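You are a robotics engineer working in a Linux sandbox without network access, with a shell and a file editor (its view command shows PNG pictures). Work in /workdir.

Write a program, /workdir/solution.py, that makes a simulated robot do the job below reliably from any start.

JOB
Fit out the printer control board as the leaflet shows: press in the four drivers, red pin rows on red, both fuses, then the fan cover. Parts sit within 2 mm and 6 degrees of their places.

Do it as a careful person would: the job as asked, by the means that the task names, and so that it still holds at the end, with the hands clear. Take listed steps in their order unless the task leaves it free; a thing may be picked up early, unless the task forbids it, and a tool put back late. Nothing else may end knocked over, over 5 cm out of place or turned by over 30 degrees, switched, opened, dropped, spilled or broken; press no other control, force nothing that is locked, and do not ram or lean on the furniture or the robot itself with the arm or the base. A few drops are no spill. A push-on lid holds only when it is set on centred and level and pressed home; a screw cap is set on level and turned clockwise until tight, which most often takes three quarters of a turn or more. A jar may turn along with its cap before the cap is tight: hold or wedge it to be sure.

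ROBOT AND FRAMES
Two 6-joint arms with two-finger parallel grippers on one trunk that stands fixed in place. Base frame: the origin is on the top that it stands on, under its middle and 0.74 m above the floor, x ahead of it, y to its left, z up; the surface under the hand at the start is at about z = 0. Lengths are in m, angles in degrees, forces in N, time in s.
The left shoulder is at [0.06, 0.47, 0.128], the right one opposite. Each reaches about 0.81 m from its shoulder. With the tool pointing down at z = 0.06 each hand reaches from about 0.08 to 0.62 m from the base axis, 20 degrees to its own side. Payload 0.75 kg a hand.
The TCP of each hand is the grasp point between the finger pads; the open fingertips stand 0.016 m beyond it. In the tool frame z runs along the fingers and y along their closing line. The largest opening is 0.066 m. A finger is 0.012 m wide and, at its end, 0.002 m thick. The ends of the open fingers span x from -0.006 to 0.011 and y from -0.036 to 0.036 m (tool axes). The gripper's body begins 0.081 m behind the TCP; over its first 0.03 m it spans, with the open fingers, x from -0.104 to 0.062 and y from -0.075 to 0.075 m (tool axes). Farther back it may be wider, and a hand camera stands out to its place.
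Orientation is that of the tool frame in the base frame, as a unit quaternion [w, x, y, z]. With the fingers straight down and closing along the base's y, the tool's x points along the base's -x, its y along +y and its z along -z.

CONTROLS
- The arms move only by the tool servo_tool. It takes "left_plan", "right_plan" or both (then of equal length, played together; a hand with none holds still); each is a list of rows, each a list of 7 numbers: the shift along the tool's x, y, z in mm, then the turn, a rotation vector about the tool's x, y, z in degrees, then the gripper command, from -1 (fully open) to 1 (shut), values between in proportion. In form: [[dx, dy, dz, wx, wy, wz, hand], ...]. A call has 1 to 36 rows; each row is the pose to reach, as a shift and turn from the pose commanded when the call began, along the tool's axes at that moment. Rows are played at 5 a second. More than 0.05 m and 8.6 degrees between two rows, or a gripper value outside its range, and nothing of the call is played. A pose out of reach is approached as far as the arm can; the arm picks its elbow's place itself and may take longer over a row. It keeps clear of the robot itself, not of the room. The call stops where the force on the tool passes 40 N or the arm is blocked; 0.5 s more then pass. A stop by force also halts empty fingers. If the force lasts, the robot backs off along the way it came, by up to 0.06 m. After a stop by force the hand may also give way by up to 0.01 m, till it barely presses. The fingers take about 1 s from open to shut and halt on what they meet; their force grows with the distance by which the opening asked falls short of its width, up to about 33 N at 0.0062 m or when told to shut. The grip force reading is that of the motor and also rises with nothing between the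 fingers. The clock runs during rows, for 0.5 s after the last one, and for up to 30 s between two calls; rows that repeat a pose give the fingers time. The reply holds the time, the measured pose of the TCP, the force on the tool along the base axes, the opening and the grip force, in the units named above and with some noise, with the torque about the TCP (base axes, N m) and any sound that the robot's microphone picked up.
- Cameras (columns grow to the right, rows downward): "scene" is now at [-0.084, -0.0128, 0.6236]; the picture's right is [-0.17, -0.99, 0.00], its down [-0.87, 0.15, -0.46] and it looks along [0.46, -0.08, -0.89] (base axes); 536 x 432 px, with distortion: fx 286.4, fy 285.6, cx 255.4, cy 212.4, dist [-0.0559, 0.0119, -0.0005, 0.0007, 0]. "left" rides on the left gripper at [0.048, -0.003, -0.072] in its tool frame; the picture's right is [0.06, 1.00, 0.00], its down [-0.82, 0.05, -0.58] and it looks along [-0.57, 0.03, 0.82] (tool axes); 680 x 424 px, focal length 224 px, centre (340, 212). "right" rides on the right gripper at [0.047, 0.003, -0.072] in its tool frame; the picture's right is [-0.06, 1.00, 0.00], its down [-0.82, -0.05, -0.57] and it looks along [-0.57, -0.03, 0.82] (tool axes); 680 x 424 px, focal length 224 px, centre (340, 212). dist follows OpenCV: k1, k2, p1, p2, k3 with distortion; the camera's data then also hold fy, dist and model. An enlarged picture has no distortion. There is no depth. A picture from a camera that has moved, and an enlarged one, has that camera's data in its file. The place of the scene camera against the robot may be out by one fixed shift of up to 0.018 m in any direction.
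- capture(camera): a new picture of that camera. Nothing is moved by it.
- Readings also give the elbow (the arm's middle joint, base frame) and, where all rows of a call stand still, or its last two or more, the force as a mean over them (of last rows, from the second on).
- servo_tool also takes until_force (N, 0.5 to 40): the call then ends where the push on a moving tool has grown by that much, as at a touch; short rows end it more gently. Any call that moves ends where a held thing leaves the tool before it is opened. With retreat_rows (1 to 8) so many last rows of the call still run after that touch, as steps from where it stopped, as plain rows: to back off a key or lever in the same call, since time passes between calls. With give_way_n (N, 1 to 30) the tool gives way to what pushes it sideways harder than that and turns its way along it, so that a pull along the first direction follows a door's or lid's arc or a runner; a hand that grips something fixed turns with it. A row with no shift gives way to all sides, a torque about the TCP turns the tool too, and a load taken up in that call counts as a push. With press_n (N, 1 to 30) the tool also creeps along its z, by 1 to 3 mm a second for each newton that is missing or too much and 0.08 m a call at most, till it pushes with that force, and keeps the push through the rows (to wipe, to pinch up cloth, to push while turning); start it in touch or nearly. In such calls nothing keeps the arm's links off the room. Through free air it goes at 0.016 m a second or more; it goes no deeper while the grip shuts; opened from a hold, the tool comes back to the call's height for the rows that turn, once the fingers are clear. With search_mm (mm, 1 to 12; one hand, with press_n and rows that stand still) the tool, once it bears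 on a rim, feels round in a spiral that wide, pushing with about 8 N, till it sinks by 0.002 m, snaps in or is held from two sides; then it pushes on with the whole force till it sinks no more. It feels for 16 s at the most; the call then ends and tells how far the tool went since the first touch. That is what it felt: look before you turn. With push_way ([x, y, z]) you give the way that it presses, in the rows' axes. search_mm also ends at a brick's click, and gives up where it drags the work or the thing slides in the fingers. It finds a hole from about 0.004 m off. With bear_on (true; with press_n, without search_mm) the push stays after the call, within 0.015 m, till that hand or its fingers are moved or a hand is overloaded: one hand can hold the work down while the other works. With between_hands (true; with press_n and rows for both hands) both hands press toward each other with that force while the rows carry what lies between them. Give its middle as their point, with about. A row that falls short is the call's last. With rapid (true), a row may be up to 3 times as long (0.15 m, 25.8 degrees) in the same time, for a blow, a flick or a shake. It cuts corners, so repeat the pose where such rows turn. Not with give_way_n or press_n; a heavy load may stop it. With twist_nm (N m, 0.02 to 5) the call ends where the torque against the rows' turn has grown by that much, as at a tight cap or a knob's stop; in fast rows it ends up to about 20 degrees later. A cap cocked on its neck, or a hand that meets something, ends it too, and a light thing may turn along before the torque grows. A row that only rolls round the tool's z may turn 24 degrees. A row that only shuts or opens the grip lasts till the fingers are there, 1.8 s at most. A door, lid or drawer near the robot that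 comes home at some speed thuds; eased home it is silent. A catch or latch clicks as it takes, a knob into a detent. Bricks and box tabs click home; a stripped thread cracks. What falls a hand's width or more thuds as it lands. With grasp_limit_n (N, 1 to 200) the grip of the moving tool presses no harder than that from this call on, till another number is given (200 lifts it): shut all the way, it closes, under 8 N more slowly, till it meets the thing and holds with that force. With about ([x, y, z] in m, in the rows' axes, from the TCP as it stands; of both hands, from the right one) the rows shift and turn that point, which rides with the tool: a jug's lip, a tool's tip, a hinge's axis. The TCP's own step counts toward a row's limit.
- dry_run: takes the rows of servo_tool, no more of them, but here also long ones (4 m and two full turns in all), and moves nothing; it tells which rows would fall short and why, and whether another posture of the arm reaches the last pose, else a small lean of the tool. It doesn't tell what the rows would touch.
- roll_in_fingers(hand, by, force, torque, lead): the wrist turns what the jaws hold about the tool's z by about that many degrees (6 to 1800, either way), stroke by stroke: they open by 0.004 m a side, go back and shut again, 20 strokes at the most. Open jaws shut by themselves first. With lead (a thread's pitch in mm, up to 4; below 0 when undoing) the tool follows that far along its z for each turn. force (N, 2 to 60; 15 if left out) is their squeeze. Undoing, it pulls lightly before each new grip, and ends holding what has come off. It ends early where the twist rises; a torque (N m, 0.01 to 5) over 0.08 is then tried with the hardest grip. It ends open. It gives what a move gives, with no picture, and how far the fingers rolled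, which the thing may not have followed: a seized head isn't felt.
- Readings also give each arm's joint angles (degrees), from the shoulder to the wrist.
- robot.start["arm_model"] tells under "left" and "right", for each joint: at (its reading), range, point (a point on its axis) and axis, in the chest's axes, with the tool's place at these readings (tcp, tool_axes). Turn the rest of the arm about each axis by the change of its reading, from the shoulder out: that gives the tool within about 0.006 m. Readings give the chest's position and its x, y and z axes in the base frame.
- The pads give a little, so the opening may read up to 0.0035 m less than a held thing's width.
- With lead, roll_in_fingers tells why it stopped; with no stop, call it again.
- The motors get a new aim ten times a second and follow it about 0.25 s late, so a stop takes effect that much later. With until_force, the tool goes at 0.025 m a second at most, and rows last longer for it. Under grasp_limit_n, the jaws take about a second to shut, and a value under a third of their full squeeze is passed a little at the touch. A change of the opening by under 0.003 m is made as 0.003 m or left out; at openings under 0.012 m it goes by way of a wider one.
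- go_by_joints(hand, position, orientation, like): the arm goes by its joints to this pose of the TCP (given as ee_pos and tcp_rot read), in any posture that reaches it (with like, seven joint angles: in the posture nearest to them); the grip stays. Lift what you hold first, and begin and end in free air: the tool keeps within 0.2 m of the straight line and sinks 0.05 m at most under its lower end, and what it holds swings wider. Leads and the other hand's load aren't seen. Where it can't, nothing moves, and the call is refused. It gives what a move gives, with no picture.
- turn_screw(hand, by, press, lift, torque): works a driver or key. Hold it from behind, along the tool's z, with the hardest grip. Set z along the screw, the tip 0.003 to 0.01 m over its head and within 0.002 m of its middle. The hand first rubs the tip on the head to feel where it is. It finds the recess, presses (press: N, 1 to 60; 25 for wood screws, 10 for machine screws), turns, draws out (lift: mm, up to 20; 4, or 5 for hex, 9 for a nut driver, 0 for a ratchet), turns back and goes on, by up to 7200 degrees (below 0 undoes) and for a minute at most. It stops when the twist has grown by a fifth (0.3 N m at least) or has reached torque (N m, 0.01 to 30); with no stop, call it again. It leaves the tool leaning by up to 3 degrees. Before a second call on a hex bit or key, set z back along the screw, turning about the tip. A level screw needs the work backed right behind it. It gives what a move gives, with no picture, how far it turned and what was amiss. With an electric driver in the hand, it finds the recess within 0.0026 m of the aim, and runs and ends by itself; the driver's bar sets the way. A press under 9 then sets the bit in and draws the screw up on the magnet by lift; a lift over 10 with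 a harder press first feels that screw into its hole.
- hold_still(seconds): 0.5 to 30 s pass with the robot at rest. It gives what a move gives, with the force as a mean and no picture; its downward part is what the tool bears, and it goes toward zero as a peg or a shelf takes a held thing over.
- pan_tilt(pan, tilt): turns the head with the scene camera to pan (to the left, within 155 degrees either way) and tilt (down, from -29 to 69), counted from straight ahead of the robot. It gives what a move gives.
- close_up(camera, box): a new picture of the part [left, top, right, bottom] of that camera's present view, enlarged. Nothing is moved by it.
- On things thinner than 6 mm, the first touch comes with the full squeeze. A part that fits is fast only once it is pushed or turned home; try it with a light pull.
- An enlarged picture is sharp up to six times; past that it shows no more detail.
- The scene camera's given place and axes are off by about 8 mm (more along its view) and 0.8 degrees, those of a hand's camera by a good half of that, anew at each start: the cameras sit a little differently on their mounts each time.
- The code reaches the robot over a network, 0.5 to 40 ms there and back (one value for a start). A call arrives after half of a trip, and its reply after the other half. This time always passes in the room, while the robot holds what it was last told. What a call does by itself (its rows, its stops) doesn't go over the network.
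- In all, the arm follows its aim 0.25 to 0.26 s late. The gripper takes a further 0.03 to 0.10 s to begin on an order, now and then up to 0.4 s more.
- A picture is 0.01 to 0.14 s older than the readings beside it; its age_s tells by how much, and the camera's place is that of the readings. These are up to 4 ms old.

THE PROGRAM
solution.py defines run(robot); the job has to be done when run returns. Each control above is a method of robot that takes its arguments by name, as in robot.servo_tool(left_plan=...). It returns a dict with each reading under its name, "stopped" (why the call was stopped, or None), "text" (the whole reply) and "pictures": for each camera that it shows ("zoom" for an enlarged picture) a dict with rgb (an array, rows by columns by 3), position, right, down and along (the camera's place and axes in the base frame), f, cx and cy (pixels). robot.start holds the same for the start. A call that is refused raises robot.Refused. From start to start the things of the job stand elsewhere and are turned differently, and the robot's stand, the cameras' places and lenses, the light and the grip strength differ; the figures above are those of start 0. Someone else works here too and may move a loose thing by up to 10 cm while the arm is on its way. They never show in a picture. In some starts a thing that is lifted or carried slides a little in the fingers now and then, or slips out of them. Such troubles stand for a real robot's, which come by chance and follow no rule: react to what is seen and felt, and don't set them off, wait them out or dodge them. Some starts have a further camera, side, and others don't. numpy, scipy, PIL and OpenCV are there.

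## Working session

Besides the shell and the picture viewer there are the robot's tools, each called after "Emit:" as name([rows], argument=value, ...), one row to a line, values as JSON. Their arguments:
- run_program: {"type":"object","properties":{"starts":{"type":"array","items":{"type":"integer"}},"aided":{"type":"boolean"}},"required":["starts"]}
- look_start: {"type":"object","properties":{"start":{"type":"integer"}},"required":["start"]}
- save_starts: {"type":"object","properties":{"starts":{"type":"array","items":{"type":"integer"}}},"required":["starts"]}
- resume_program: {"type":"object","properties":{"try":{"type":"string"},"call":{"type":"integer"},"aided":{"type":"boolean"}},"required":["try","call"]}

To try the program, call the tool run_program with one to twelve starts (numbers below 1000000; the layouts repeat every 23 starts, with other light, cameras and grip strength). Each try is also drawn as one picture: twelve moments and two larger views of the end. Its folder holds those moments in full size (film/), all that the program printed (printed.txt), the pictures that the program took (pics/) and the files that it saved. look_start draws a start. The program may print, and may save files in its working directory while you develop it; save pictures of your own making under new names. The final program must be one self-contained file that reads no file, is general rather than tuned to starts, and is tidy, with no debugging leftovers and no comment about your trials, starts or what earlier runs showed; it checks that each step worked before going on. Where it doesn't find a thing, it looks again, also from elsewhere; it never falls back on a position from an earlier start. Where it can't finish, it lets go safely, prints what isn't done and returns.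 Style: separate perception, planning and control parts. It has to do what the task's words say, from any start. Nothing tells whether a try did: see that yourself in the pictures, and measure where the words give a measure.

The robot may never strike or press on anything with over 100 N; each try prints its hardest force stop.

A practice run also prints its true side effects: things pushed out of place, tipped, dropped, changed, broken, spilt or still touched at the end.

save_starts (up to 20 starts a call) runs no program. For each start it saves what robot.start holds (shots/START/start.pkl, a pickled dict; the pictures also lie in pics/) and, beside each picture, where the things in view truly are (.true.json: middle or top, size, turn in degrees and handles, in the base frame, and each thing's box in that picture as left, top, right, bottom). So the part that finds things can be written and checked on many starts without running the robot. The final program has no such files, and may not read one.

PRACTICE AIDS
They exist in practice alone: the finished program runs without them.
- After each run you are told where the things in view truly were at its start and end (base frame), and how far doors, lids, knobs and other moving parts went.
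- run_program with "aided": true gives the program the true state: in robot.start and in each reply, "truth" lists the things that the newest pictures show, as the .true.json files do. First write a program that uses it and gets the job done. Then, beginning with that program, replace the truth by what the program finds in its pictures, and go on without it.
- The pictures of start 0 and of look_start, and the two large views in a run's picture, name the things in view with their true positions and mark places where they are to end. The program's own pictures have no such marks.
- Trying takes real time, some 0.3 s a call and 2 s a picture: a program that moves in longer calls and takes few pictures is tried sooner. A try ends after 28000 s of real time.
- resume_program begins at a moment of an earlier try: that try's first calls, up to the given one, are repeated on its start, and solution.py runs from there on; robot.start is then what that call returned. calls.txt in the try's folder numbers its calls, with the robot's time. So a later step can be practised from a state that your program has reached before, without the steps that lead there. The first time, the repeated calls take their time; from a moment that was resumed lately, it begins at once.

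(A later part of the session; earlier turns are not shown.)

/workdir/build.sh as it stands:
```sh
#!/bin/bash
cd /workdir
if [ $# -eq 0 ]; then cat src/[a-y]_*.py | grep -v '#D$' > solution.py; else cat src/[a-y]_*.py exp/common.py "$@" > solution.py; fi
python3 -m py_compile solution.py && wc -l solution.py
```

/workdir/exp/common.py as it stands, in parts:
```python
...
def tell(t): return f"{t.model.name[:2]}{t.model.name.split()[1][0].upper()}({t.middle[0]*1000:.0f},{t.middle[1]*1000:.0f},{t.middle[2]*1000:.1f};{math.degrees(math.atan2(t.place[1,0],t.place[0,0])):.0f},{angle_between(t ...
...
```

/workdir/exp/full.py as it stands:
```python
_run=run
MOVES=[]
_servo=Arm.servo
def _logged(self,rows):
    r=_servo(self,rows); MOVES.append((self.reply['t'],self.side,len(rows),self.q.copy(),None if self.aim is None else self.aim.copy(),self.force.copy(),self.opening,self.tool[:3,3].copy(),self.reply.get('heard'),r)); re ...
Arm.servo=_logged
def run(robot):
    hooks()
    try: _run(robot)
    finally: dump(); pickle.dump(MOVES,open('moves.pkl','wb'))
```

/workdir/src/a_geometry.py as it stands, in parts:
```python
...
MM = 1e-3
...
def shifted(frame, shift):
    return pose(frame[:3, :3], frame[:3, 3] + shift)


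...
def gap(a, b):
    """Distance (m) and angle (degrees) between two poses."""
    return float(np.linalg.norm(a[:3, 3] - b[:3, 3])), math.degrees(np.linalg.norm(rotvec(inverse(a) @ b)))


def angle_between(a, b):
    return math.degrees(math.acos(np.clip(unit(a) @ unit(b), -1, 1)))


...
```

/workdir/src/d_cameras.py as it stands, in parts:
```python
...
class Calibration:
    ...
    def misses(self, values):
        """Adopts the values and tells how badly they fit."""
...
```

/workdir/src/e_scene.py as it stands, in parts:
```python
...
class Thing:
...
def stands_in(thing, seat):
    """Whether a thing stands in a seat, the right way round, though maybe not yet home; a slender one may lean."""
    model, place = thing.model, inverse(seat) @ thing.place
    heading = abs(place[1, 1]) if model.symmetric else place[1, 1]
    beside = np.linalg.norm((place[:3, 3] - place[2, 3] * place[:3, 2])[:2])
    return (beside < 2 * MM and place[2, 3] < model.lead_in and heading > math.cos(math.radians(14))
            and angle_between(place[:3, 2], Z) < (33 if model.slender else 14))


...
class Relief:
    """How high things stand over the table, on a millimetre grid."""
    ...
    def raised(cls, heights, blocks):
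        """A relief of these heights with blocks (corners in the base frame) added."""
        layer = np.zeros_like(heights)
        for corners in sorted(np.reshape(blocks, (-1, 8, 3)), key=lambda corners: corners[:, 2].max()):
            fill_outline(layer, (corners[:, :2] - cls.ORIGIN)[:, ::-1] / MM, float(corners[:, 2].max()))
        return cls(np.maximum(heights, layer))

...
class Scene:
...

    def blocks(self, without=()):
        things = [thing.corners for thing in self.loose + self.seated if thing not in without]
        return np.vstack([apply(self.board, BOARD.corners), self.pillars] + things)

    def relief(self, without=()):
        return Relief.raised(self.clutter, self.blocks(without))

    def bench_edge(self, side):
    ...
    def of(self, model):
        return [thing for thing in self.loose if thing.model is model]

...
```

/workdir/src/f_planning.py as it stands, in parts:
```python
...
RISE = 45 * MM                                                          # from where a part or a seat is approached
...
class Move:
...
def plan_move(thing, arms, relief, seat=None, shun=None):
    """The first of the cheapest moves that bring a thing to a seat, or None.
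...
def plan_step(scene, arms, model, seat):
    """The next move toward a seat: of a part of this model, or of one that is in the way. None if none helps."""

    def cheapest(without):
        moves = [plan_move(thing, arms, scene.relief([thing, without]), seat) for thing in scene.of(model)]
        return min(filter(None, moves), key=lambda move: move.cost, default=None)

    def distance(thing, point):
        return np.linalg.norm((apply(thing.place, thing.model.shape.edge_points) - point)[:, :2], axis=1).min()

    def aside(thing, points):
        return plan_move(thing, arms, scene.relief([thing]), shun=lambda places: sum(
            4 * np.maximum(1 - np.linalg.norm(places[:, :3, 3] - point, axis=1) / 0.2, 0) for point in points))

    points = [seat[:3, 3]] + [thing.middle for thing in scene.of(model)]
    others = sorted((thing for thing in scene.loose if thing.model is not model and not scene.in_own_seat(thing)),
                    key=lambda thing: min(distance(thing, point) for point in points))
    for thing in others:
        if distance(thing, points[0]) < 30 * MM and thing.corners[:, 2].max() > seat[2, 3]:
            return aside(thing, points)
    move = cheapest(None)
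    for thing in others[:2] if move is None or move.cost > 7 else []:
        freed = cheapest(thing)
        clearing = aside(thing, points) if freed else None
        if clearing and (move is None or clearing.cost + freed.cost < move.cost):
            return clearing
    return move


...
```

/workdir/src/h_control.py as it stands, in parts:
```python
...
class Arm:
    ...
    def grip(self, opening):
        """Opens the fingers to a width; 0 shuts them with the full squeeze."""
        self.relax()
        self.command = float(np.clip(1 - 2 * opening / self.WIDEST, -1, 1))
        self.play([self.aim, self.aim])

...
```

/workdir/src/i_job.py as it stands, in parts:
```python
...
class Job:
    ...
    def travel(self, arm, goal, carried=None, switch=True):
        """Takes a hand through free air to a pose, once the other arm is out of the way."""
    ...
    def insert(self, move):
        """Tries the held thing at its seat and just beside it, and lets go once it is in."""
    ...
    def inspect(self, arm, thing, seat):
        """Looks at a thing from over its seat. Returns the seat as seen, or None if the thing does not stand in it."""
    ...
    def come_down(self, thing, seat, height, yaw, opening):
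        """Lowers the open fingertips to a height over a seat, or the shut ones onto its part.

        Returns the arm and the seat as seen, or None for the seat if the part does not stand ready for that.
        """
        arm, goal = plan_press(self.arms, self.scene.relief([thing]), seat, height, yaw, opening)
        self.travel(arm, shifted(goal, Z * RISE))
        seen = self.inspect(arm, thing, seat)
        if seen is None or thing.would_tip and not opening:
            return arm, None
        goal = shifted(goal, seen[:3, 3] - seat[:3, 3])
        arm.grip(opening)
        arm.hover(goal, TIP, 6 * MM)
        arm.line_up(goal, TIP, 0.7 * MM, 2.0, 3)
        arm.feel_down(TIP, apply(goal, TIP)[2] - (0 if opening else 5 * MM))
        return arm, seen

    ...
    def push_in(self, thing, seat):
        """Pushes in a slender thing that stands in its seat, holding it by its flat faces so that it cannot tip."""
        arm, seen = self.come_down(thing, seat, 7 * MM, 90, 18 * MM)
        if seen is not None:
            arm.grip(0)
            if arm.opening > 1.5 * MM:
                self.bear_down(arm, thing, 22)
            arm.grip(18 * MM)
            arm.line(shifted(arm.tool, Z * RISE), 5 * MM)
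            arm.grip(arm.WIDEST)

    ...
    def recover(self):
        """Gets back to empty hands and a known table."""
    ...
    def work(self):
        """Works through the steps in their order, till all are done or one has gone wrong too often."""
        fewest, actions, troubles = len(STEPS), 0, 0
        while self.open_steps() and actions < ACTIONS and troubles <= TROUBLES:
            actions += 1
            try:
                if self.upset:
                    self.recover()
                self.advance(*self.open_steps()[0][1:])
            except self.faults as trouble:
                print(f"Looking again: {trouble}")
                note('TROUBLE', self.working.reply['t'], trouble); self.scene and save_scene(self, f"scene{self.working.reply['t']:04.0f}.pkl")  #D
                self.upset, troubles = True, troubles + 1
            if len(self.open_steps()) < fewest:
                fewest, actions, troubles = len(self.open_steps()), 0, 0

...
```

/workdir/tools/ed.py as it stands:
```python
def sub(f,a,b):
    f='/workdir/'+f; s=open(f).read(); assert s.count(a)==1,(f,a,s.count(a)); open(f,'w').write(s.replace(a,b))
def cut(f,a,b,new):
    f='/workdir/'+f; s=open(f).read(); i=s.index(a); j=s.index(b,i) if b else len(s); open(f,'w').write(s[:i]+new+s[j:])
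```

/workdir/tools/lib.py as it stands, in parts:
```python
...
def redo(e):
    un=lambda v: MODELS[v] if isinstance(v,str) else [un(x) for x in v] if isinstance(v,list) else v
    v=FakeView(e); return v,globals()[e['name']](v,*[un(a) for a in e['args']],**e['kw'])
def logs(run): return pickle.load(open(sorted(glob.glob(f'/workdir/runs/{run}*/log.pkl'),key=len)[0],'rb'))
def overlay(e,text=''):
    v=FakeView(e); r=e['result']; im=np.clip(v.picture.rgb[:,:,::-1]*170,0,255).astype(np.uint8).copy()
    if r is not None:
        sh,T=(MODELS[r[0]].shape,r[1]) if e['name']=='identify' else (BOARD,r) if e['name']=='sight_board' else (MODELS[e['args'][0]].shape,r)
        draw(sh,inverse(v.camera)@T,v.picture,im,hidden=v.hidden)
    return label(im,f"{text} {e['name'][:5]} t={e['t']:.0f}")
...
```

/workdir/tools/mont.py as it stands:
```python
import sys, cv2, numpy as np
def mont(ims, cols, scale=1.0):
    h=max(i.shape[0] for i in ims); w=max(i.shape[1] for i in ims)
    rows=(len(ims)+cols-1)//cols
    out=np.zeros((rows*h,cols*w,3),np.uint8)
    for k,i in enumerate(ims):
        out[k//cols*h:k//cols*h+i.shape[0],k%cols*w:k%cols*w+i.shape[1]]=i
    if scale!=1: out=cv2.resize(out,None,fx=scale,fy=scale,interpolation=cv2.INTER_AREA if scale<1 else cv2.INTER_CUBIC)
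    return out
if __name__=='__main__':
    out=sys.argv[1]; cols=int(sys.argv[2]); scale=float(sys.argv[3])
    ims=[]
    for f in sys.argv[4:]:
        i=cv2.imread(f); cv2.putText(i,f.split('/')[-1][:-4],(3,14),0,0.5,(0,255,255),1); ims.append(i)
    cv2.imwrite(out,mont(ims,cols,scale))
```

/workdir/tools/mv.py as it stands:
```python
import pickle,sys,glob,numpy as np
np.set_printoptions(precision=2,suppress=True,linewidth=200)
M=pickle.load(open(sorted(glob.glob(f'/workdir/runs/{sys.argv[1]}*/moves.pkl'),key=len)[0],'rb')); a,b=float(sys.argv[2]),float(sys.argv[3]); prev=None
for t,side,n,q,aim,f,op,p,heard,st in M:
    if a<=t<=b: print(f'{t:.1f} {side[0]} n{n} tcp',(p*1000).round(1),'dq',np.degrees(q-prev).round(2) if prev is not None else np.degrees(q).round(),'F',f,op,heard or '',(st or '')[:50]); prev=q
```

View /workdir/v/a.png

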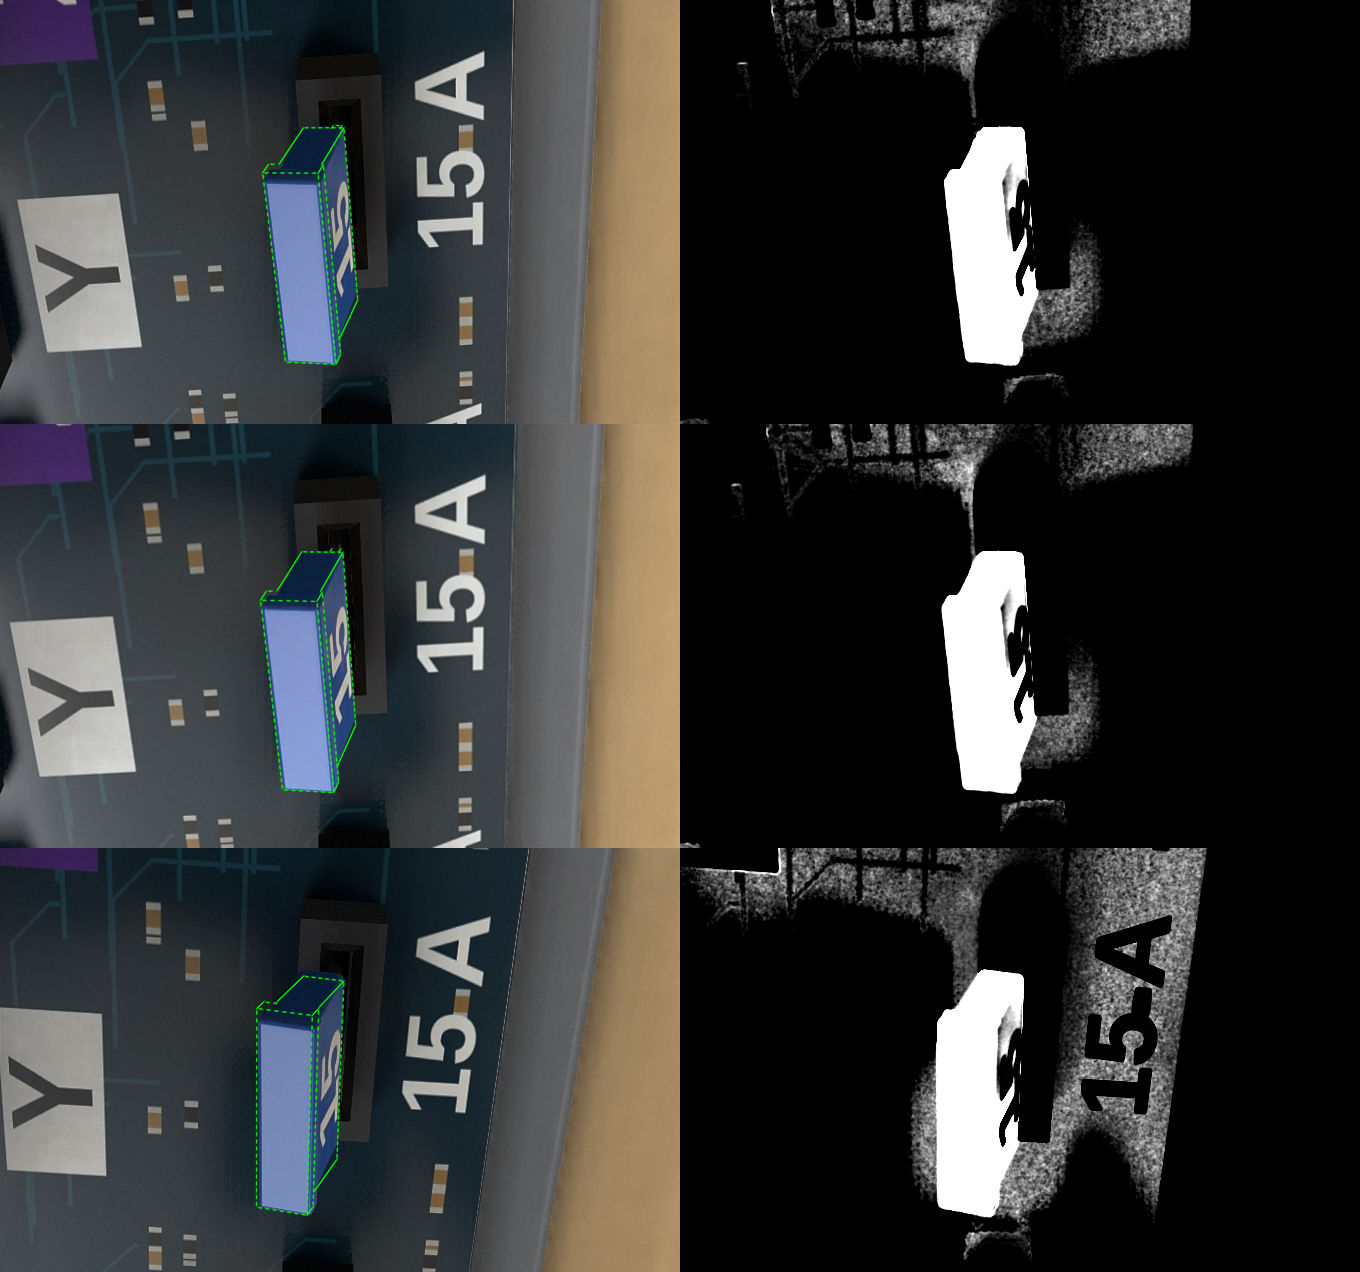

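```bash
cd /workdir && cat > dev/regress2.py <<'E'
exec(open('/workdir/tools/lib.py').read())
G=GLOSSY
for run in sys.argv[1:]:
    L=logs(run); n=bad=0; t0=time.time()
    for i,e in enumerate(L):
        if e['name']=='take' or e['kw'].get('any_pose') or (e['name']=='identify' and len(e['args'])>2 and e['args'][2]): continue
        if e['name']=='sight_board' and i%3: continue
        R=[]
        for GLOSSY in ((),G):
            try: v,r=redo(e)
            except Exception as x: r=None
            R.append(None if r is None else r.place if isinstance(r,(Thing,Fit)) else r)
        a,b=R; n+=1; nm=e['args'][0] if isinstance(e['args'][0],str) else ''
        if (a is None)!=(b is None): print(run,i,e['name'],nm,'old',a is not None,'new',b is not None); bad+=1
        elif a is not None:
            d,ang=gap(a,b)
            if d>0.8*MM or (ang>2.5 and ang<175): print(run,i,e['name'],nm,round(d*1000,1),round(ang,1)); bad+=1
    print(run,n,'calls',bad,'differ',round(time.time()-t0),'s',flush=True)
E
(python3 dev/regress2.py 049_start24 049_start25 049_start26 049_start28 053_start102 > /tmp/r1.txt 2>&1 &) ; timeout 560 python3 dev/regress2.py 049_start29 049_start30 049_start32 049_start33 047_start54; cat /tmp/r1.txt
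```

```text
049_start29 53 calls 0 differ 29 s
049_start30 54 calls 0 differ 22 s
049_start32 63 calls 0 differ 33 s
049_start33 52 calls 0 differ 28 s
047_start54 36 identify  5.0 0.0
047_start54 38 identify  old False new True
047_start54 41 identify  old False new True
047_start54 51 identify  old False new True
047_start54 54 identify  old False new True
047_start54 75 identify  old False new True
047_start54 99 identify  old False new True
047_start54 101 identify  old False new True
047_start54 116 identify  old False new True
047_start54 223 calls 9 differ 74 s
049_start24 54 calls 0 differ 25 s
049_start25 52 calls 0 differ 25 s
049_start26 29 identify  old False new True
049_start26 52 calls 1 differ 27 s
049_start28 65 calls 0 differ 31 s
053_start102 71 calls 0 differ 57 s
```

```bash
cd /workdir && cat > /tmp/h.py <<'E'
exec(open('/workdir/tools/lib.py').read())
ims=[]
for run,I in (('047_start54',(36,38,41,51,75,116)),('049_start26',(29,))):
    L=logs(run)
    for i in I:
        e=dict(L[i]); v,r=redo(e); e['result']=(r.model.name,r.place); print(run,i,tell(r)); ims.append(overlay(e,tell(r)))
cv2.imwrite('/workdir/v/a.png',mont(ims,4,0.5))
E
python3 /tmp/h.py
```

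```text
047_start54 36 puD(197,-320,7.5;-82,105)
047_start54 38 reF(132,-239,2.2;111,87)
047_start54 41 reF(132,-239,2.2;111,87)
047_start54 51 reF(132,-239,2.2;110,87)
047_start54 75 reF(132,-239,2.2;111,87)
047_start54 116 reF(132,-239,2.2;-69,87)
049_start26 29 blF(148,-138,2.2;-91,87)
```

View /workdir/v/a.png

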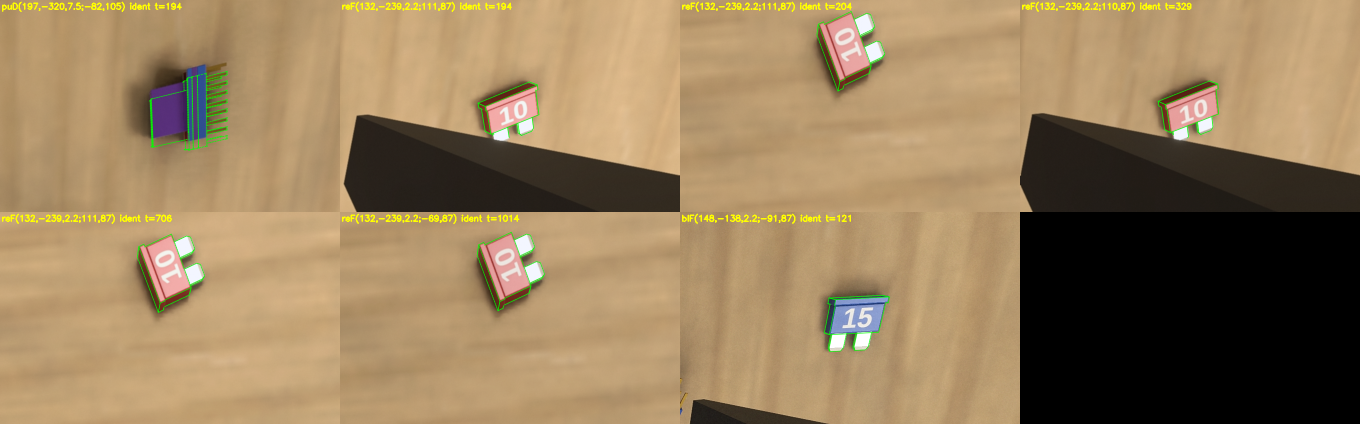

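```bash
cd /workdir && python3 - <<'E'
exec(open('/workdir/tools/ed.py').read())
f='src/f_planning.py'
sub(f,'''    def cheapest(without):
        moves = [plan_move(thing, arms, scene.relief([thing, without]), seat) for thing in scene.of(model)]
''','''    def cheapest(after=None):
        """The best move toward the seat as things lie now, or after another move."""
        gone, come = ([after.thing], [Thing(after.thing.model, after.end)]) if after else ([], [])
        moves = [plan_move(thing, arms, scene.relief([thing, *gone], come), seat) for thing in scene.of(model)]
''')
sub(f,'''    move = cheapest(None)
    for thing in others[:2] if move is None or move.cost > 7 else []:
        freed = cheapest(thing)
        clearing = aside(thing, points) if freed else None
        if clearing and (move is None or clearing.cost + freed.cost < move.cost):
''','''    move = cheapest()
    for thing in others[:2] if move is None or move.cost > 7 else []:
        clearing = aside(thing, points)
        freed = clearing and cheapest(clearing)
        if freed and (move is None or clearing.cost + freed.cost < move.cost):
''')
f='src/e_scene.py'
sub(f,'''    def blocks(self, without=()):
        things = [thing.corners for thing in self.loose + self.seated if thing not in without]
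''','''    def blocks(self, without=(), added=()):
        things = [thing.corners for thing in (*self.loose, *self.seated, *added) if thing not in without]
''')
sub(f,'''    def relief(self, without=()):
        return Relief.raised(self.clutter, self.blocks(without))
''','''    def relief(self, without=(), added=()):
        return Relief.raised(self.clutter, self.blocks(without, added))
''')
sub(f,'''    beside = np.linalg.norm((place[:3, 3] - place[2, 3] * place[:3, 2])[:2])
    return (beside < 2 * MM and place[2, 3] < model.lead_in and heading > math.cos(math.radians(14))
            and angle_between(place[:3, 2], Z) < (33 if model.slender else 14))
''','''    play, lean = ((2.2 * MM, 3.5 * MM), 33) if model.slender else (2 * MM, 14)
    beside = np.linalg.norm((place[:3, 3] - place[2, 3] * place[:3, 2])[:2] / play)
    return (beside < 1 and place[2, 3] < model.lead_in and heading > math.cos(math.radians(14))
            and angle_between(place[:3, 2], Z) < lean)
''')
f='src/i_job.py'
sub(f,'''        self.travel(arm, shifted(goal, Z * RISE))
        seen = self.inspect(arm, thing, seat)
        if seen is None or''','''        arm.misses.append(goal)
        self.travel(arm, shifted(goal, Z * RISE))
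        seen = self.inspect(arm, thing, seat)
        arm.misses.pop()
        if seen is None or''')
sub(f,'''        arm, seen = self.come_down(thing, seat, 7 * MM, 90, 18 * MM)
''','''        opening = 24 * MM
        arm, seen = self.come_down(thing, seat, 7 * MM, 90, opening)
''')
sub(f,'''            arm.grip(18 * MM)
''','''            arm.grip(opening)
''')
sub(f,'''                if self.upset:
                    self.recover()
''','''                if self.upset or actions % 10 == 0:
                    self.recover()
''')
E
cat dev/plan1.py; ls runs/053_start107/*.pkl runs/053_start109/*.pkl; cat exp/resume.py; grep -n " 109[2-9]\.\| 110[0-6]\." runs/053_start107/calls.txt | cut -c1-100 | head
```

```text
exec(open('/workdir/tools/lib.py').read())
sc,arms=load_scene(sys.argv[1])
for label_,model,seat in sc.open_steps():
    for n in range(5):
        t=time.time(); m=plan_step(sc,arms,model,seat)
        print(label_,m and tell(m.thing),tellm(m),round(time.time()-t,1))
        if m is None: break
        if m.grasps.grip.width==13: print('   ',m.grasp()[:3,3]*1000,m.grasps.covered(m.grasp()[:3,3],m.grasp()[:3,:3]))
        m.thing.place=m.end
        if not m.seating: m.thing.place=m.thing.model.resting(m.thing.model.nearest_rest(m.end),0,m.thing.middle*[1,1,0])
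        if m.seating: sc.loose.remove(m.thing); sc.seated.append(m.thing); break
runs/053_start107/log.pkl
runs/053_start107/moves.pkl
runs/053_start107/scene0520.pkl
runs/053_start107/scene0524.pkl
runs/053_start107/scene0825.pkl
runs/053_start107/scene0831.pkl
runs/053_start107/scene1105.pkl
runs/053_start109/log.pkl
runs/053_start109/moves.pkl
runs/053_start109/scene0574.pkl
runs/053_start109/scene0577.pkl
runs/053_start109/scene0874.pkl
runs/053_start109/scene0880.pkl
runs/053_start109/scene1320.pkl
runs/053_start109/scene1433.pkl
runs/053_start109/scene1547.pkl
runs/053_start109/scene1661.pkl
runs/053_start109/scene1773.pkl
runs/053_start109/scene2139.pkl
runs/053_start109/scene2518.pkl
_init=Job.__init__
def _init2(self,robot):
    robot.start['pictures']={s:robot.capture(camera=s)['pictures'][s] for s in ('left','right')}
    _init(self,robot)
Job.__init__=_init2
908:908 1092.2 s servo_tool
909:909 1092.9 s servo_tool
910:910 1094.4 s servo_tool
911:911 1099.6 s servo_tool
912:912 1100.4 s go_by_joints
913:913 1104.9 s servo_tool
914:914 1104.9 s capture
915:915 1105.0 s close_up
916:916 1105.9 s servo_tool
917:917 1106.8 s servo_tool
```

```bash
cd /workdir && python3 dev/plan1.py 053_start107@0520 && ./build.sh exp/full.py exp/resume.py; awk 'length>120 && !/#D$/' src/*.py
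```

```text
driver Z None no plan 5.7
driver E grD(235,-262,7.5;-163,105) right grip0 tilt -33->58 to grD(290,-330,12.3;0,14) cost 2.47 8.5
driver E grD(290,-330,11.0;0,0) right grip0 tilt 12->12 to SEAT cost 1.12 8.1
10 A fuse reF(325,-174,2.2;-10,87) right grip0 tilt -43->44 to SEAT cost 2.95 2.1
15 A fuse blF(171,-10,2.2;77,87) right grip0 tilt -1->-1 to blF(280,-380,2.2;140,87) cost 4.18 2.0
15 A fuse blF(280,-380,2.2;140,87) right grip0 tilt -43->44 to SEAT cost 2.95 2.0
fan cover faC(303,182,24.0;97,90) left grip0 tilt -34->56 to faC(150,140,29.0;0,0) cost 2.36 4.1
fan cover faC(150,140,29.0;0,0) left grip0 tilt 12->12 to SEAT cost 1.10 4.0
2331 solution.py
```

Emit:
resume_program(try="053_start107", call=911)

```text
start 107: the program ran to its end; ended at 2389 s after 1281 calls; force stops 1, the hardest at 40 N; side effects: none; picture: runs/054_start107/film.png
truly, at the start (base frame, m): white motor driver middle [0.085, -0.079, 0.008], turned -68.0 degrees; white motor driver middle [0.189, 0.098, 0.008], turned 112.0 degrees; purple motor driver middle [0.431, 0.014, 0.008], turned -170.0 degrees; green motor driver middle [0.238, -0.263, 0.008], turned -72.0 degrees; red blade fuse middle [0.328, -0.175, 0.002], turned -99.0 degrees; blue blade fuse middle [0.174, -0.014, 0.002], turned -10.0 degrees; fan cover middle [0.304, 0.179, 0.024], turned -7.0 degrees; yellow air duct middle [0.364, 0.281, 0.011], turned -90.0 degrees; green air duct middle [0.42, 0.291, 0.011], turned -90.0 degrees; fuse holder middle [0.235, -0.148, 0.006], turned -90.0 degrees; fan shroud middle [0.39, 0.36, 0.023], turned -90.0 degrees; control board leaflet middle [0.578, -0.083, 0.133], turned -87.0 degrees; carriage front plate middle [0.27, 0.375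, 0.014], turned -90.0 degrees; hot end middle [0.403, 0.425, 0.011], turned -90.0 degrees; hot end clamp middle [0.425, 0.49, 0.013], turned -90.0 degrees; wheel spacer middle [0.217, 0.499, 0.005], turned 90.0 degrees
truly, at the end (base frame, m): red blade fuse middle [0.276, 0.065, 0.021], turned 90.0 degrees; blue blade fuse middle [0.276, 0.025, 0.022], turned -90.0 degrees; fan cover middle [0.328, 0.02, 0.034], turned 90.0 degrees; carriage front plate middle [0.27, 0.375, 0.014], turned -90.0 degrees; wheel spacer middle [0.217, 0.499, 0.005], turned 90.0 degrees; fan shroud middle [0.39, 0.36, 0.023], turned -90.0 degrees; hot end middle [0.403, 0.425, 0.011], turned -90.0 degrees; wheel spacer middle [0.217, 0.543, 0.005], turned 90.0 degrees; carriage back plate middle [0.31, 0.565, 0.027], turned -90.0 degrees; yellow air duct middle [0.364, 0.281, 0.011], turned -90.0 degrees; hot end clamp middle [0.425, 0.49, 0.013], turned -90.0 degrees; wheel spacer middle [0.217, 0.587, 0.005], turned 90.0 degrees; green air duct middle [0.42, 0.291, 0.011], turned -90.0 degrees; hot end fan middle [0.425, 0.565, 0.005], turned -90.0 degrees; wheel spacer middle [0.217, 0.631, 0.005], turned 90.0 degrees; fan guard middle [0.425, 0.637, 0.004], turned -90.0 degrees
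Looking again: the blue fuse is not where it was
Looking again: the fan cover does not go in
Looking again: the fan cover does not go in
Looking again: the fan cover does not go in
All parts are pressed home.
```

```bash
cd /workdir; cat runs/054_start107/notes.txt | grep -v "^held\|^doubt\|^take\|^again" | sed 's/  */ /g' | cut -c1-190 | awk '!/^board/ || n++<0' | head -120
```

```text
survey [] faC(303,182,24.0;92,90) whD(327,70,24.9;-1,1) whD(327,38,24.6;-0,1) puD(326,6,24.8;-1,1) grD(326,-26,25.0;-0,1) reF(274,67,24.0;-1,10) blF(277,29,25.9;178,19)
stands [-0.1 -0.14 0.77] [-0.47 -0.06 0.05]
press [325.86 69.86 34.41] [-0.1 -0.16 -0.17 -0.24 -0.23 -0.32 -0.82] 25 False 0.0 [ 0.04 0.2 -0.82]
left -1.148
stands [-0.13 -0.07 0.72] [-0.41 -0.06 0.03]
DONE white driver 1302.9
stands [-0.13 0.04 0.81] [-0.15 0.04 0.23]
press [324.17 38.19 34.37] [ 0. -0.08 -0.17 -0.17 -0.18 -0.26 -0.33] 25 False 0.0 [-0.09 0.07 -0.33]
left -0.611
stands [-0.07 -0.04 0.78] [-0.25 0.02 0.25]
DONE white driver 1327.8
stands [-0.12 0. 0.71] [ 0.12 -0.05 0.3 ]
PRESS STOP 28
left -0.679
stands [-0.27 -0.1 1.56] [-0.14 0.11 0.33]
DONE purple driver 1352.9
stands [-0.41 -0.21 1.56] [-0.68 -0.3 0.27]
press [325.38 -27.79 36.34] [-0.11 -0.11 -0.22 -0.25 -0.24 -0.24 -0.34 -0.43] 28 False 0.0 [-0.61 -0.34 -0.43]
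left 1.201
stands [-0.34 -0.16 1.44] [-0.31 -0.49 0.33]
DONE green driver 1383.3
stands [ 0.14 -0.26 0.81] [ 0.34 -1.88 0.09]
press [275.44 67.06 26.29] [-0.2 -0.27 -0.47 -0.96 -1.05 -1.54] 22 False 0.004 [-0.91 0.24 -1.54]
stands [0.38 0.3 0.6 ] [ 0.78 -0.23 -0.3 ]
press [275.1 68.35 30.11] [-0.12 -0.23 -0.33 -0.33 -0.52 -0.66 -0.76 -0.85] 28 False 0.0 [-0.33 0.29 -0.85]
left -1.853
stands [ 0.41 0.08 -0.14] [-2.32 -0.09 -0.4 ]
DONE red fuse 1445.4
stands [1.45 2.68 2.92] [-2.08 16.27 1.89]
press [273.33 28.28 24.27] [-1.6 -1.59 -1.59 -1.67 -1.66 -1.86] 22 False 0.003 [-0.92 1.27 -1.86]
TROUBLE 1485.3 the blue fuse is not where it was
survey [] blF(232,81,2.2;153,87) faC(303,182,24.0;95,90)
blF(232,81,2.2;153,87) left grip0 tilt -43->44 to SEAT cost 2.95
cover 9.318 15.39 [ 0.53 -1.09 -1.33] 1552.9
miss [0. 0.] 1.009
insert [0. 0. 0.] [-0.65 -0.13 5.02] [-0.79 -0.34 4.4 ] None
after [-0.73 -0.27 4.46] [ 0.18 0.01 -0.05]
stands [0.12 0.56 2.2 ] [ 0.07 -0.51 -0.05]
press [273.51 25.32 24.3 ] [-0.1 -0.8 -1.5 -3.61 -3.61] 19 True 0.003 [-0.57 0.25 -3.61]
stands [-0.51 -0.17 2.17] [-0.11 0.5 0.29]
press [273.27 27.1 34.03] [-0.89 -1.38 -1.69 -2.2 ] 16 True 0.0 [-0.21 -0.23 -2.2 ]
left 1.188
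stands [-0.75 -0.1 0.91] [ 0.62 -0.71 0.46]
DONE blue fuse 1641.4
faC(303,182,24.0;95,90) right grip0 tilt -34->56 to faC(280,-380,29.0;80,0) cost 2.38
cover 112.14 40.096 [-0.05 -0.92 0.24] 1656.9
down [ 2.4 -0.01 -0.93]
faC(282,-380,29.0;80,0) right grip0 tilt 12->12 to SEAT cost 1.11
cover 91.803 82.214 [ 0.69 -0.37 0.05] 1698.3
miss [0. 0.] 1.35
miss [0. 0.] 0.322
insert [0. 0. 0.] [ 0.38 1.07 15.38] [ 0.01 0.72 14.18] [ 0.02 0.74 14.17] [-0.21 0.78 14.11] None
miss [1.2 0. ] 0.132
insert [0. 0. 0.] [ 2.18 1.58 14.95] [ 2.14 1.56 14.55] [ 2.04 1.54 14.55] [-3.34 2.49 12.1 ] None
miss [-1.2 0. ] 0.239
insert [0. 0. 0.] [-0.96 1.2 14.62] [-0.83 1.38 14.62] [-0.95 1.44 14.54] [-1.16 1.64 14.53] None
miss [0. 1.] 1.288
miss [ 0. -1.] 0.295
insert [0. 0. 0.] [ 0.83 1.34 14.67] [ 0.81 1.57 14.63] [ 0.82 1.57 14.17] [ 0.72 1.59 14.17] None
TROUBLE 1804.6 the fan cover does not go in
down [ 0.23 0.77 -0.13]
survey [] faC(284,-381,29.0;80,0)
faC(284,-381,29.0;80,0) right grip0 tilt 32->32 to SEAT cost 1.74
cover 84.622 73.843 [ 0.49 -1.57 0.32] 1885.9
miss [0. 0.] 0.035
insert [0. 0. 0.] [-0.87 -1.76 15.72] [ 0.36 -1.54 14.09] [ 2.04 -2.02 13.13] [ 4.33 -2.63 13.29] None
miss [0. 0.] 0.246
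insert [0. 0. 0.] [-0.68 -2.79 14.58] [-0.06 -3.22 13.66] [ 1.5 -3.23 12.24] None
miss [1.2 0. ] 0.69
insert [0. 0. 0.] [-2.27 -2.96 15.4 ] None
miss [-1.2 0. ] 0.13
insert [0. 0. 0.] [ 0.39 -1.61 15.21] [ 0.65 -1.75 15.14] [ 0.81 -1.74 15.06] [ 2.53 -2. 14.91] None
miss [0. 1.] 0.246
insert [0. 0. 0.] [-0.52 -2.95 15.32] [ 0.23 -3.17 14.89] [ 1.66 -2.87 14.25] [ 4.06 -2.92 13.87] None
miss [ 0. -1.] 0.177
insert [0. 0. 0.] [-0.64 -0.7 15.36] [-0.6 -0.72 15.36] [ 0.66 -0.3 15.31] [ 2.93 0.17 15.23] None
TROUBLE 1998.4 the fan cover does not go in
down [ 0.6 -0.23 0.08]
survey [] faC(285,-381,29.0;79,0)
faC(285,-381,29.0;79,0) right grip1 tilt 24->24 to SEAT cost 2.49
cover 53.864 48.128 [-0.36 0.48 -0.5 ] 2082.1
miss [0. 0.] 0.215
insert [0. 0. 0.] [ 0.66 0.78 12.5 ] [ 0.56 0.78 12.5 ] [ 0.34 0.45 12.08] [-0.07 -1.47 12.07] None
miss [0. 0.] 0.244
insert [0. 0. 0.] [ 0.38 0.35 12.09] [ 0.3 0.15 11.97] [-0.1 -0.48 11.97] [-0.29 -1.32 12.24] None
miss [1.2 0. ] 1.097
insert [0. 0. 0.] [ 0.83 2.22 12.19] [ 0.8 2.34 12.16] [ 0.73 2.18 12.15] [ 0.72 2.11 12.15] None
miss [-1.2 0. ] 0.276
insert [0. 0. 0.] [ 0.35 -0.18 12. ] [ 0.43 -0.06 12.07] [ 0.37 -0.12 12.06] [ 0.24 -0.73 12.03] None
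miss [0. 1.] 0.171
insert [0. 0. 0.] [-0.79 1.47 12.36] [-0.88 1.55 12.35] [-1.06 1.23 12.24] [-1.12 1.01 12.22] None
miss [ 0. -1.] 0.086
insert [0. 0. 0.] [ 1.45 1.04 12.36] [ 1.32 0.95 12.35] [ 1.3 0.77 12.33] [ 1.15 0.31 12.32] None
TROUBLE 2190.5 the fan cover does not go in
down [ 2.18 -0.97 0.08]
survey [] faC(287,-381,29.0;79,0)
faC(287,-381,29.0;79,0) right grip0 tilt 40->40 to faC(150,190,29.0;60,0) cost 2.60
cover 86.711 63.509 [-0.08 -0.22 0.38] 2269.3
down [0.26 1.11 3.02]
faC(150,191,29.0;59,0) left grip0 tilt 24->24 to SEAT cost 1.34
cover 86.163 83.953 [ 0.49 -0.13 -0.82] 2322.1
miss [0. 0.] 0.194
insert [0. 0. 0.] [-0.42 0.45 2.6 ] [-0.51 0.67 2.13] None
stands [-0.37 0.28 0.65] [-0.19 0.57 0.2 ]
press [326.56 23.18 62.41] [-0.25 -0.28 -0.38 -0.69 -0.91 -1.3 -1.34] 25 True 0.0 [-0.14 -0.06 -1.34]
left -0.752
stands [-0.18 -0.09 -0.49] [-0.21 0.48 0.14]
DONE fan cover 2377.3
```

```bash
cd /workdir && python3 tools/mv.py 054_start107 1452 1486 | cut -c1-150 | tail -32; ls runs/054_start107/ | grep -v "^seat\|^take" | tr '\n' ' '; python3 - <<'E'
import sys,glob,cv2
sys.path.insert(0,'/workdir/tools')
from mont import mont
d='/workdir/runs/054_start107/'
F=[f for f in sorted(glob.glob(d+'seat*.jpg')) if 1450<int(f[-8:-4])<1486]+[f for f in sorted(glob.glob(d+'take*.jpg')) if 1690<int(f[-8:-4])<2100]+[f for f in sorted(glob.glob(d+'seat*.jpg')) if 1700<int(f[-8:-4])<1735]
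print([f[-12:] for f in F])
cv2.imwrite('/workdir/v/a.png',mont([cv2.imread(f) for f in F[:9]],3,0.66))
E
```

```text
1453.6 l n36 tcp [273.4  34.1  87.1] dq [ -62.   28.   76.   -6.   76. -133.] F [-5.4  9.4 -1.7] 0.066  
1455.1 l n5 tcp [272.3  30.7  87. ] dq [ -0.36   0.55  -0.9    0.17   0.4  -22.4 ] F [-4.5  8.4 -1.7] 0.066  
1456.3 l n1 tcp [272.2  30.5  86.7] dq [ 0.02  0.02  0.03 -0.09 -0.09  0.03] F [ 4.1 -6.3  1.4] 0.066  
1457.6 l n2 tcp [272.   30.6  86.6] dq [-0.01 -0.04  0.09 -0.01 -0.07 -0.  ] F [ 3.1 -5.3  0.9] 0.0238  
1459.5 l n7 tcp [273.1  31.   47.2] dq [ 0.11  2.07  4.37  0.05 -7.03  0.1 ] F [ 0.5 -1.   2.9] 0.0238  
1460.2 l n1 tcp [274.   30.5  45.2] dq [ 0.05 -0.01  0.44  0.07 -0.91 -0.31] F [ 4.1 -5.7 -0.8] 0.0238  
1461.0 l n1 tcp [274.1  30.2  44.6] dq [-0.02  0.02  0.1   0.04 -0.25 -0.05] F [ 0.4 -2.6  2.2] 0.0238  
1461.7 l n1 tcp [273.8  31.3  41.7] dq [0.02 0.27 0.12 0.01 0.04 0.02] F [ 0.4 -0.3  1.6] 0.0238  
1462.4 l n1 tcp [273.3  31.8  40.2] dq [-0.02  0.01  0.3  -0.01 -0.3   0.01] F [ 3.5 -6.7  0.2] 0.0238  
1463.5 l n2 tcp [273.2  31.9  40.2] dq [-0.   -0.03  0.05 -0.   -0.02 -0.  ] F [ 3.2 -5.8  0. ] 0.0031  
1464.2 l n1 tcp [272.7  33.1  38.6] dq [-0.01 -0.02  0.35  0.03 -0.17  0.  ] F [ 3.4 -9.3 16.2] 0.0031  
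1465.0 l n1 tcp [272.6  33.2  38.6] dq [ 0.01 -0.11  0.18 -0.03 -0.21  0.02] F [ 0.5 -2.8 14.2] 0.0031  
1465.7 l n1 tcp [272.6  33.2  38.6] dq [0. 0. 0. 0. 0. 0.] F [ 4.2 -8.2 19.9] 0.0031  
1466.4 l n1 tcp [272.5  33.2  38.6] dq [-0.03 -0.04  0.08  0.04 -0.09 -0.02] F [ 3.  -7.6 21. ] 0.0031  
1467.1 l n1 tcp [272.4  33.2  38.6] dq [-0.02 -0.    0.01  0.01  0.   -0.01] F [  6.  -10.9  24.9] 0.0031  
1467.8 l n1 tcp [272.3  33.2  38.4] dq [-0.   -0.03  0.1  -0.03 -0.14  0.01] F [  7.5 -16.5  27.6] 0.0031  
1469.0 l n3 tcp [272.5  33.1  38.8] dq [ 0.06 -0.04 -0.02 -0.12  0.01  0.1 ] F [-3.   4.9  0. ] 0.0031  
1469.7 l n1 tcp [272.6  33.   39. ] dq [-0.02  0.01 -0.06  0.06  0.05  0.02] F [-2.3  2.2  0.6] 0.0031  
1470.8 l n2 tcp [272.7  32.9  39. ] dq [ 0.   -0.01  0.01  0.   -0.06  0.  ] F [ 2.6 -5.2  0.6] 0.0241  
1473.7 l n12 tcp [273.2  31.9  85.8] dq [ 0.   -2.88 -4.55 -0.    7.41 -0.24] F [ 0.2  0.5 -4.5] 0.0241  
1474.4 l n1 tcp [272.7  31.5  86. ] dq [-0.07 -0.   -0.03  0.01 -0.   -0.09] F [ 1.  -1.7  0. ] 0.0241  
1476.0 l n2 tcp [272.6  31.5  86. ] dq [-0.01 -0.    0.01 -0.    0.   -0.  ] F [ 1.4 -3.1  0.5] 0.066  
1483.8 l n36 tcp [270.6  26.4  93.3] dq [ -0.37   1.08  -3.24  -0.28   3.15 247.77] F [-4.4  9.  -2.1] 0.066  
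1485.3 l n5 tcp [269.7  26.   94. ] dq [-0.13  0.03 -0.19  0.04  0.24 21.75] F [-3.3  6.5 -0.6] 0.066  
calls.txt film film.png in1719.png in1738.png in1753.png in1770.png in1788.png in1802.png in1913.png in1931.png in1947.png in1965.png in1983.png in1995.png in2105.png in2119.png in2137.png in2154.png in2168.png in2187.png log.pkl moves.pkl notes.txt pics printed.txt scene1485.pkl scene1805.pkl scene1998.pkl scene2190.pkl solution.py ['seat1455.jpg', 'take1698.jpg', 'take1886.jpg', 'take2082.jpg', 'seat1708.jpg', 'seat1713.jpg', 'seat1723.jpg', 'seat1727.jpg']
```

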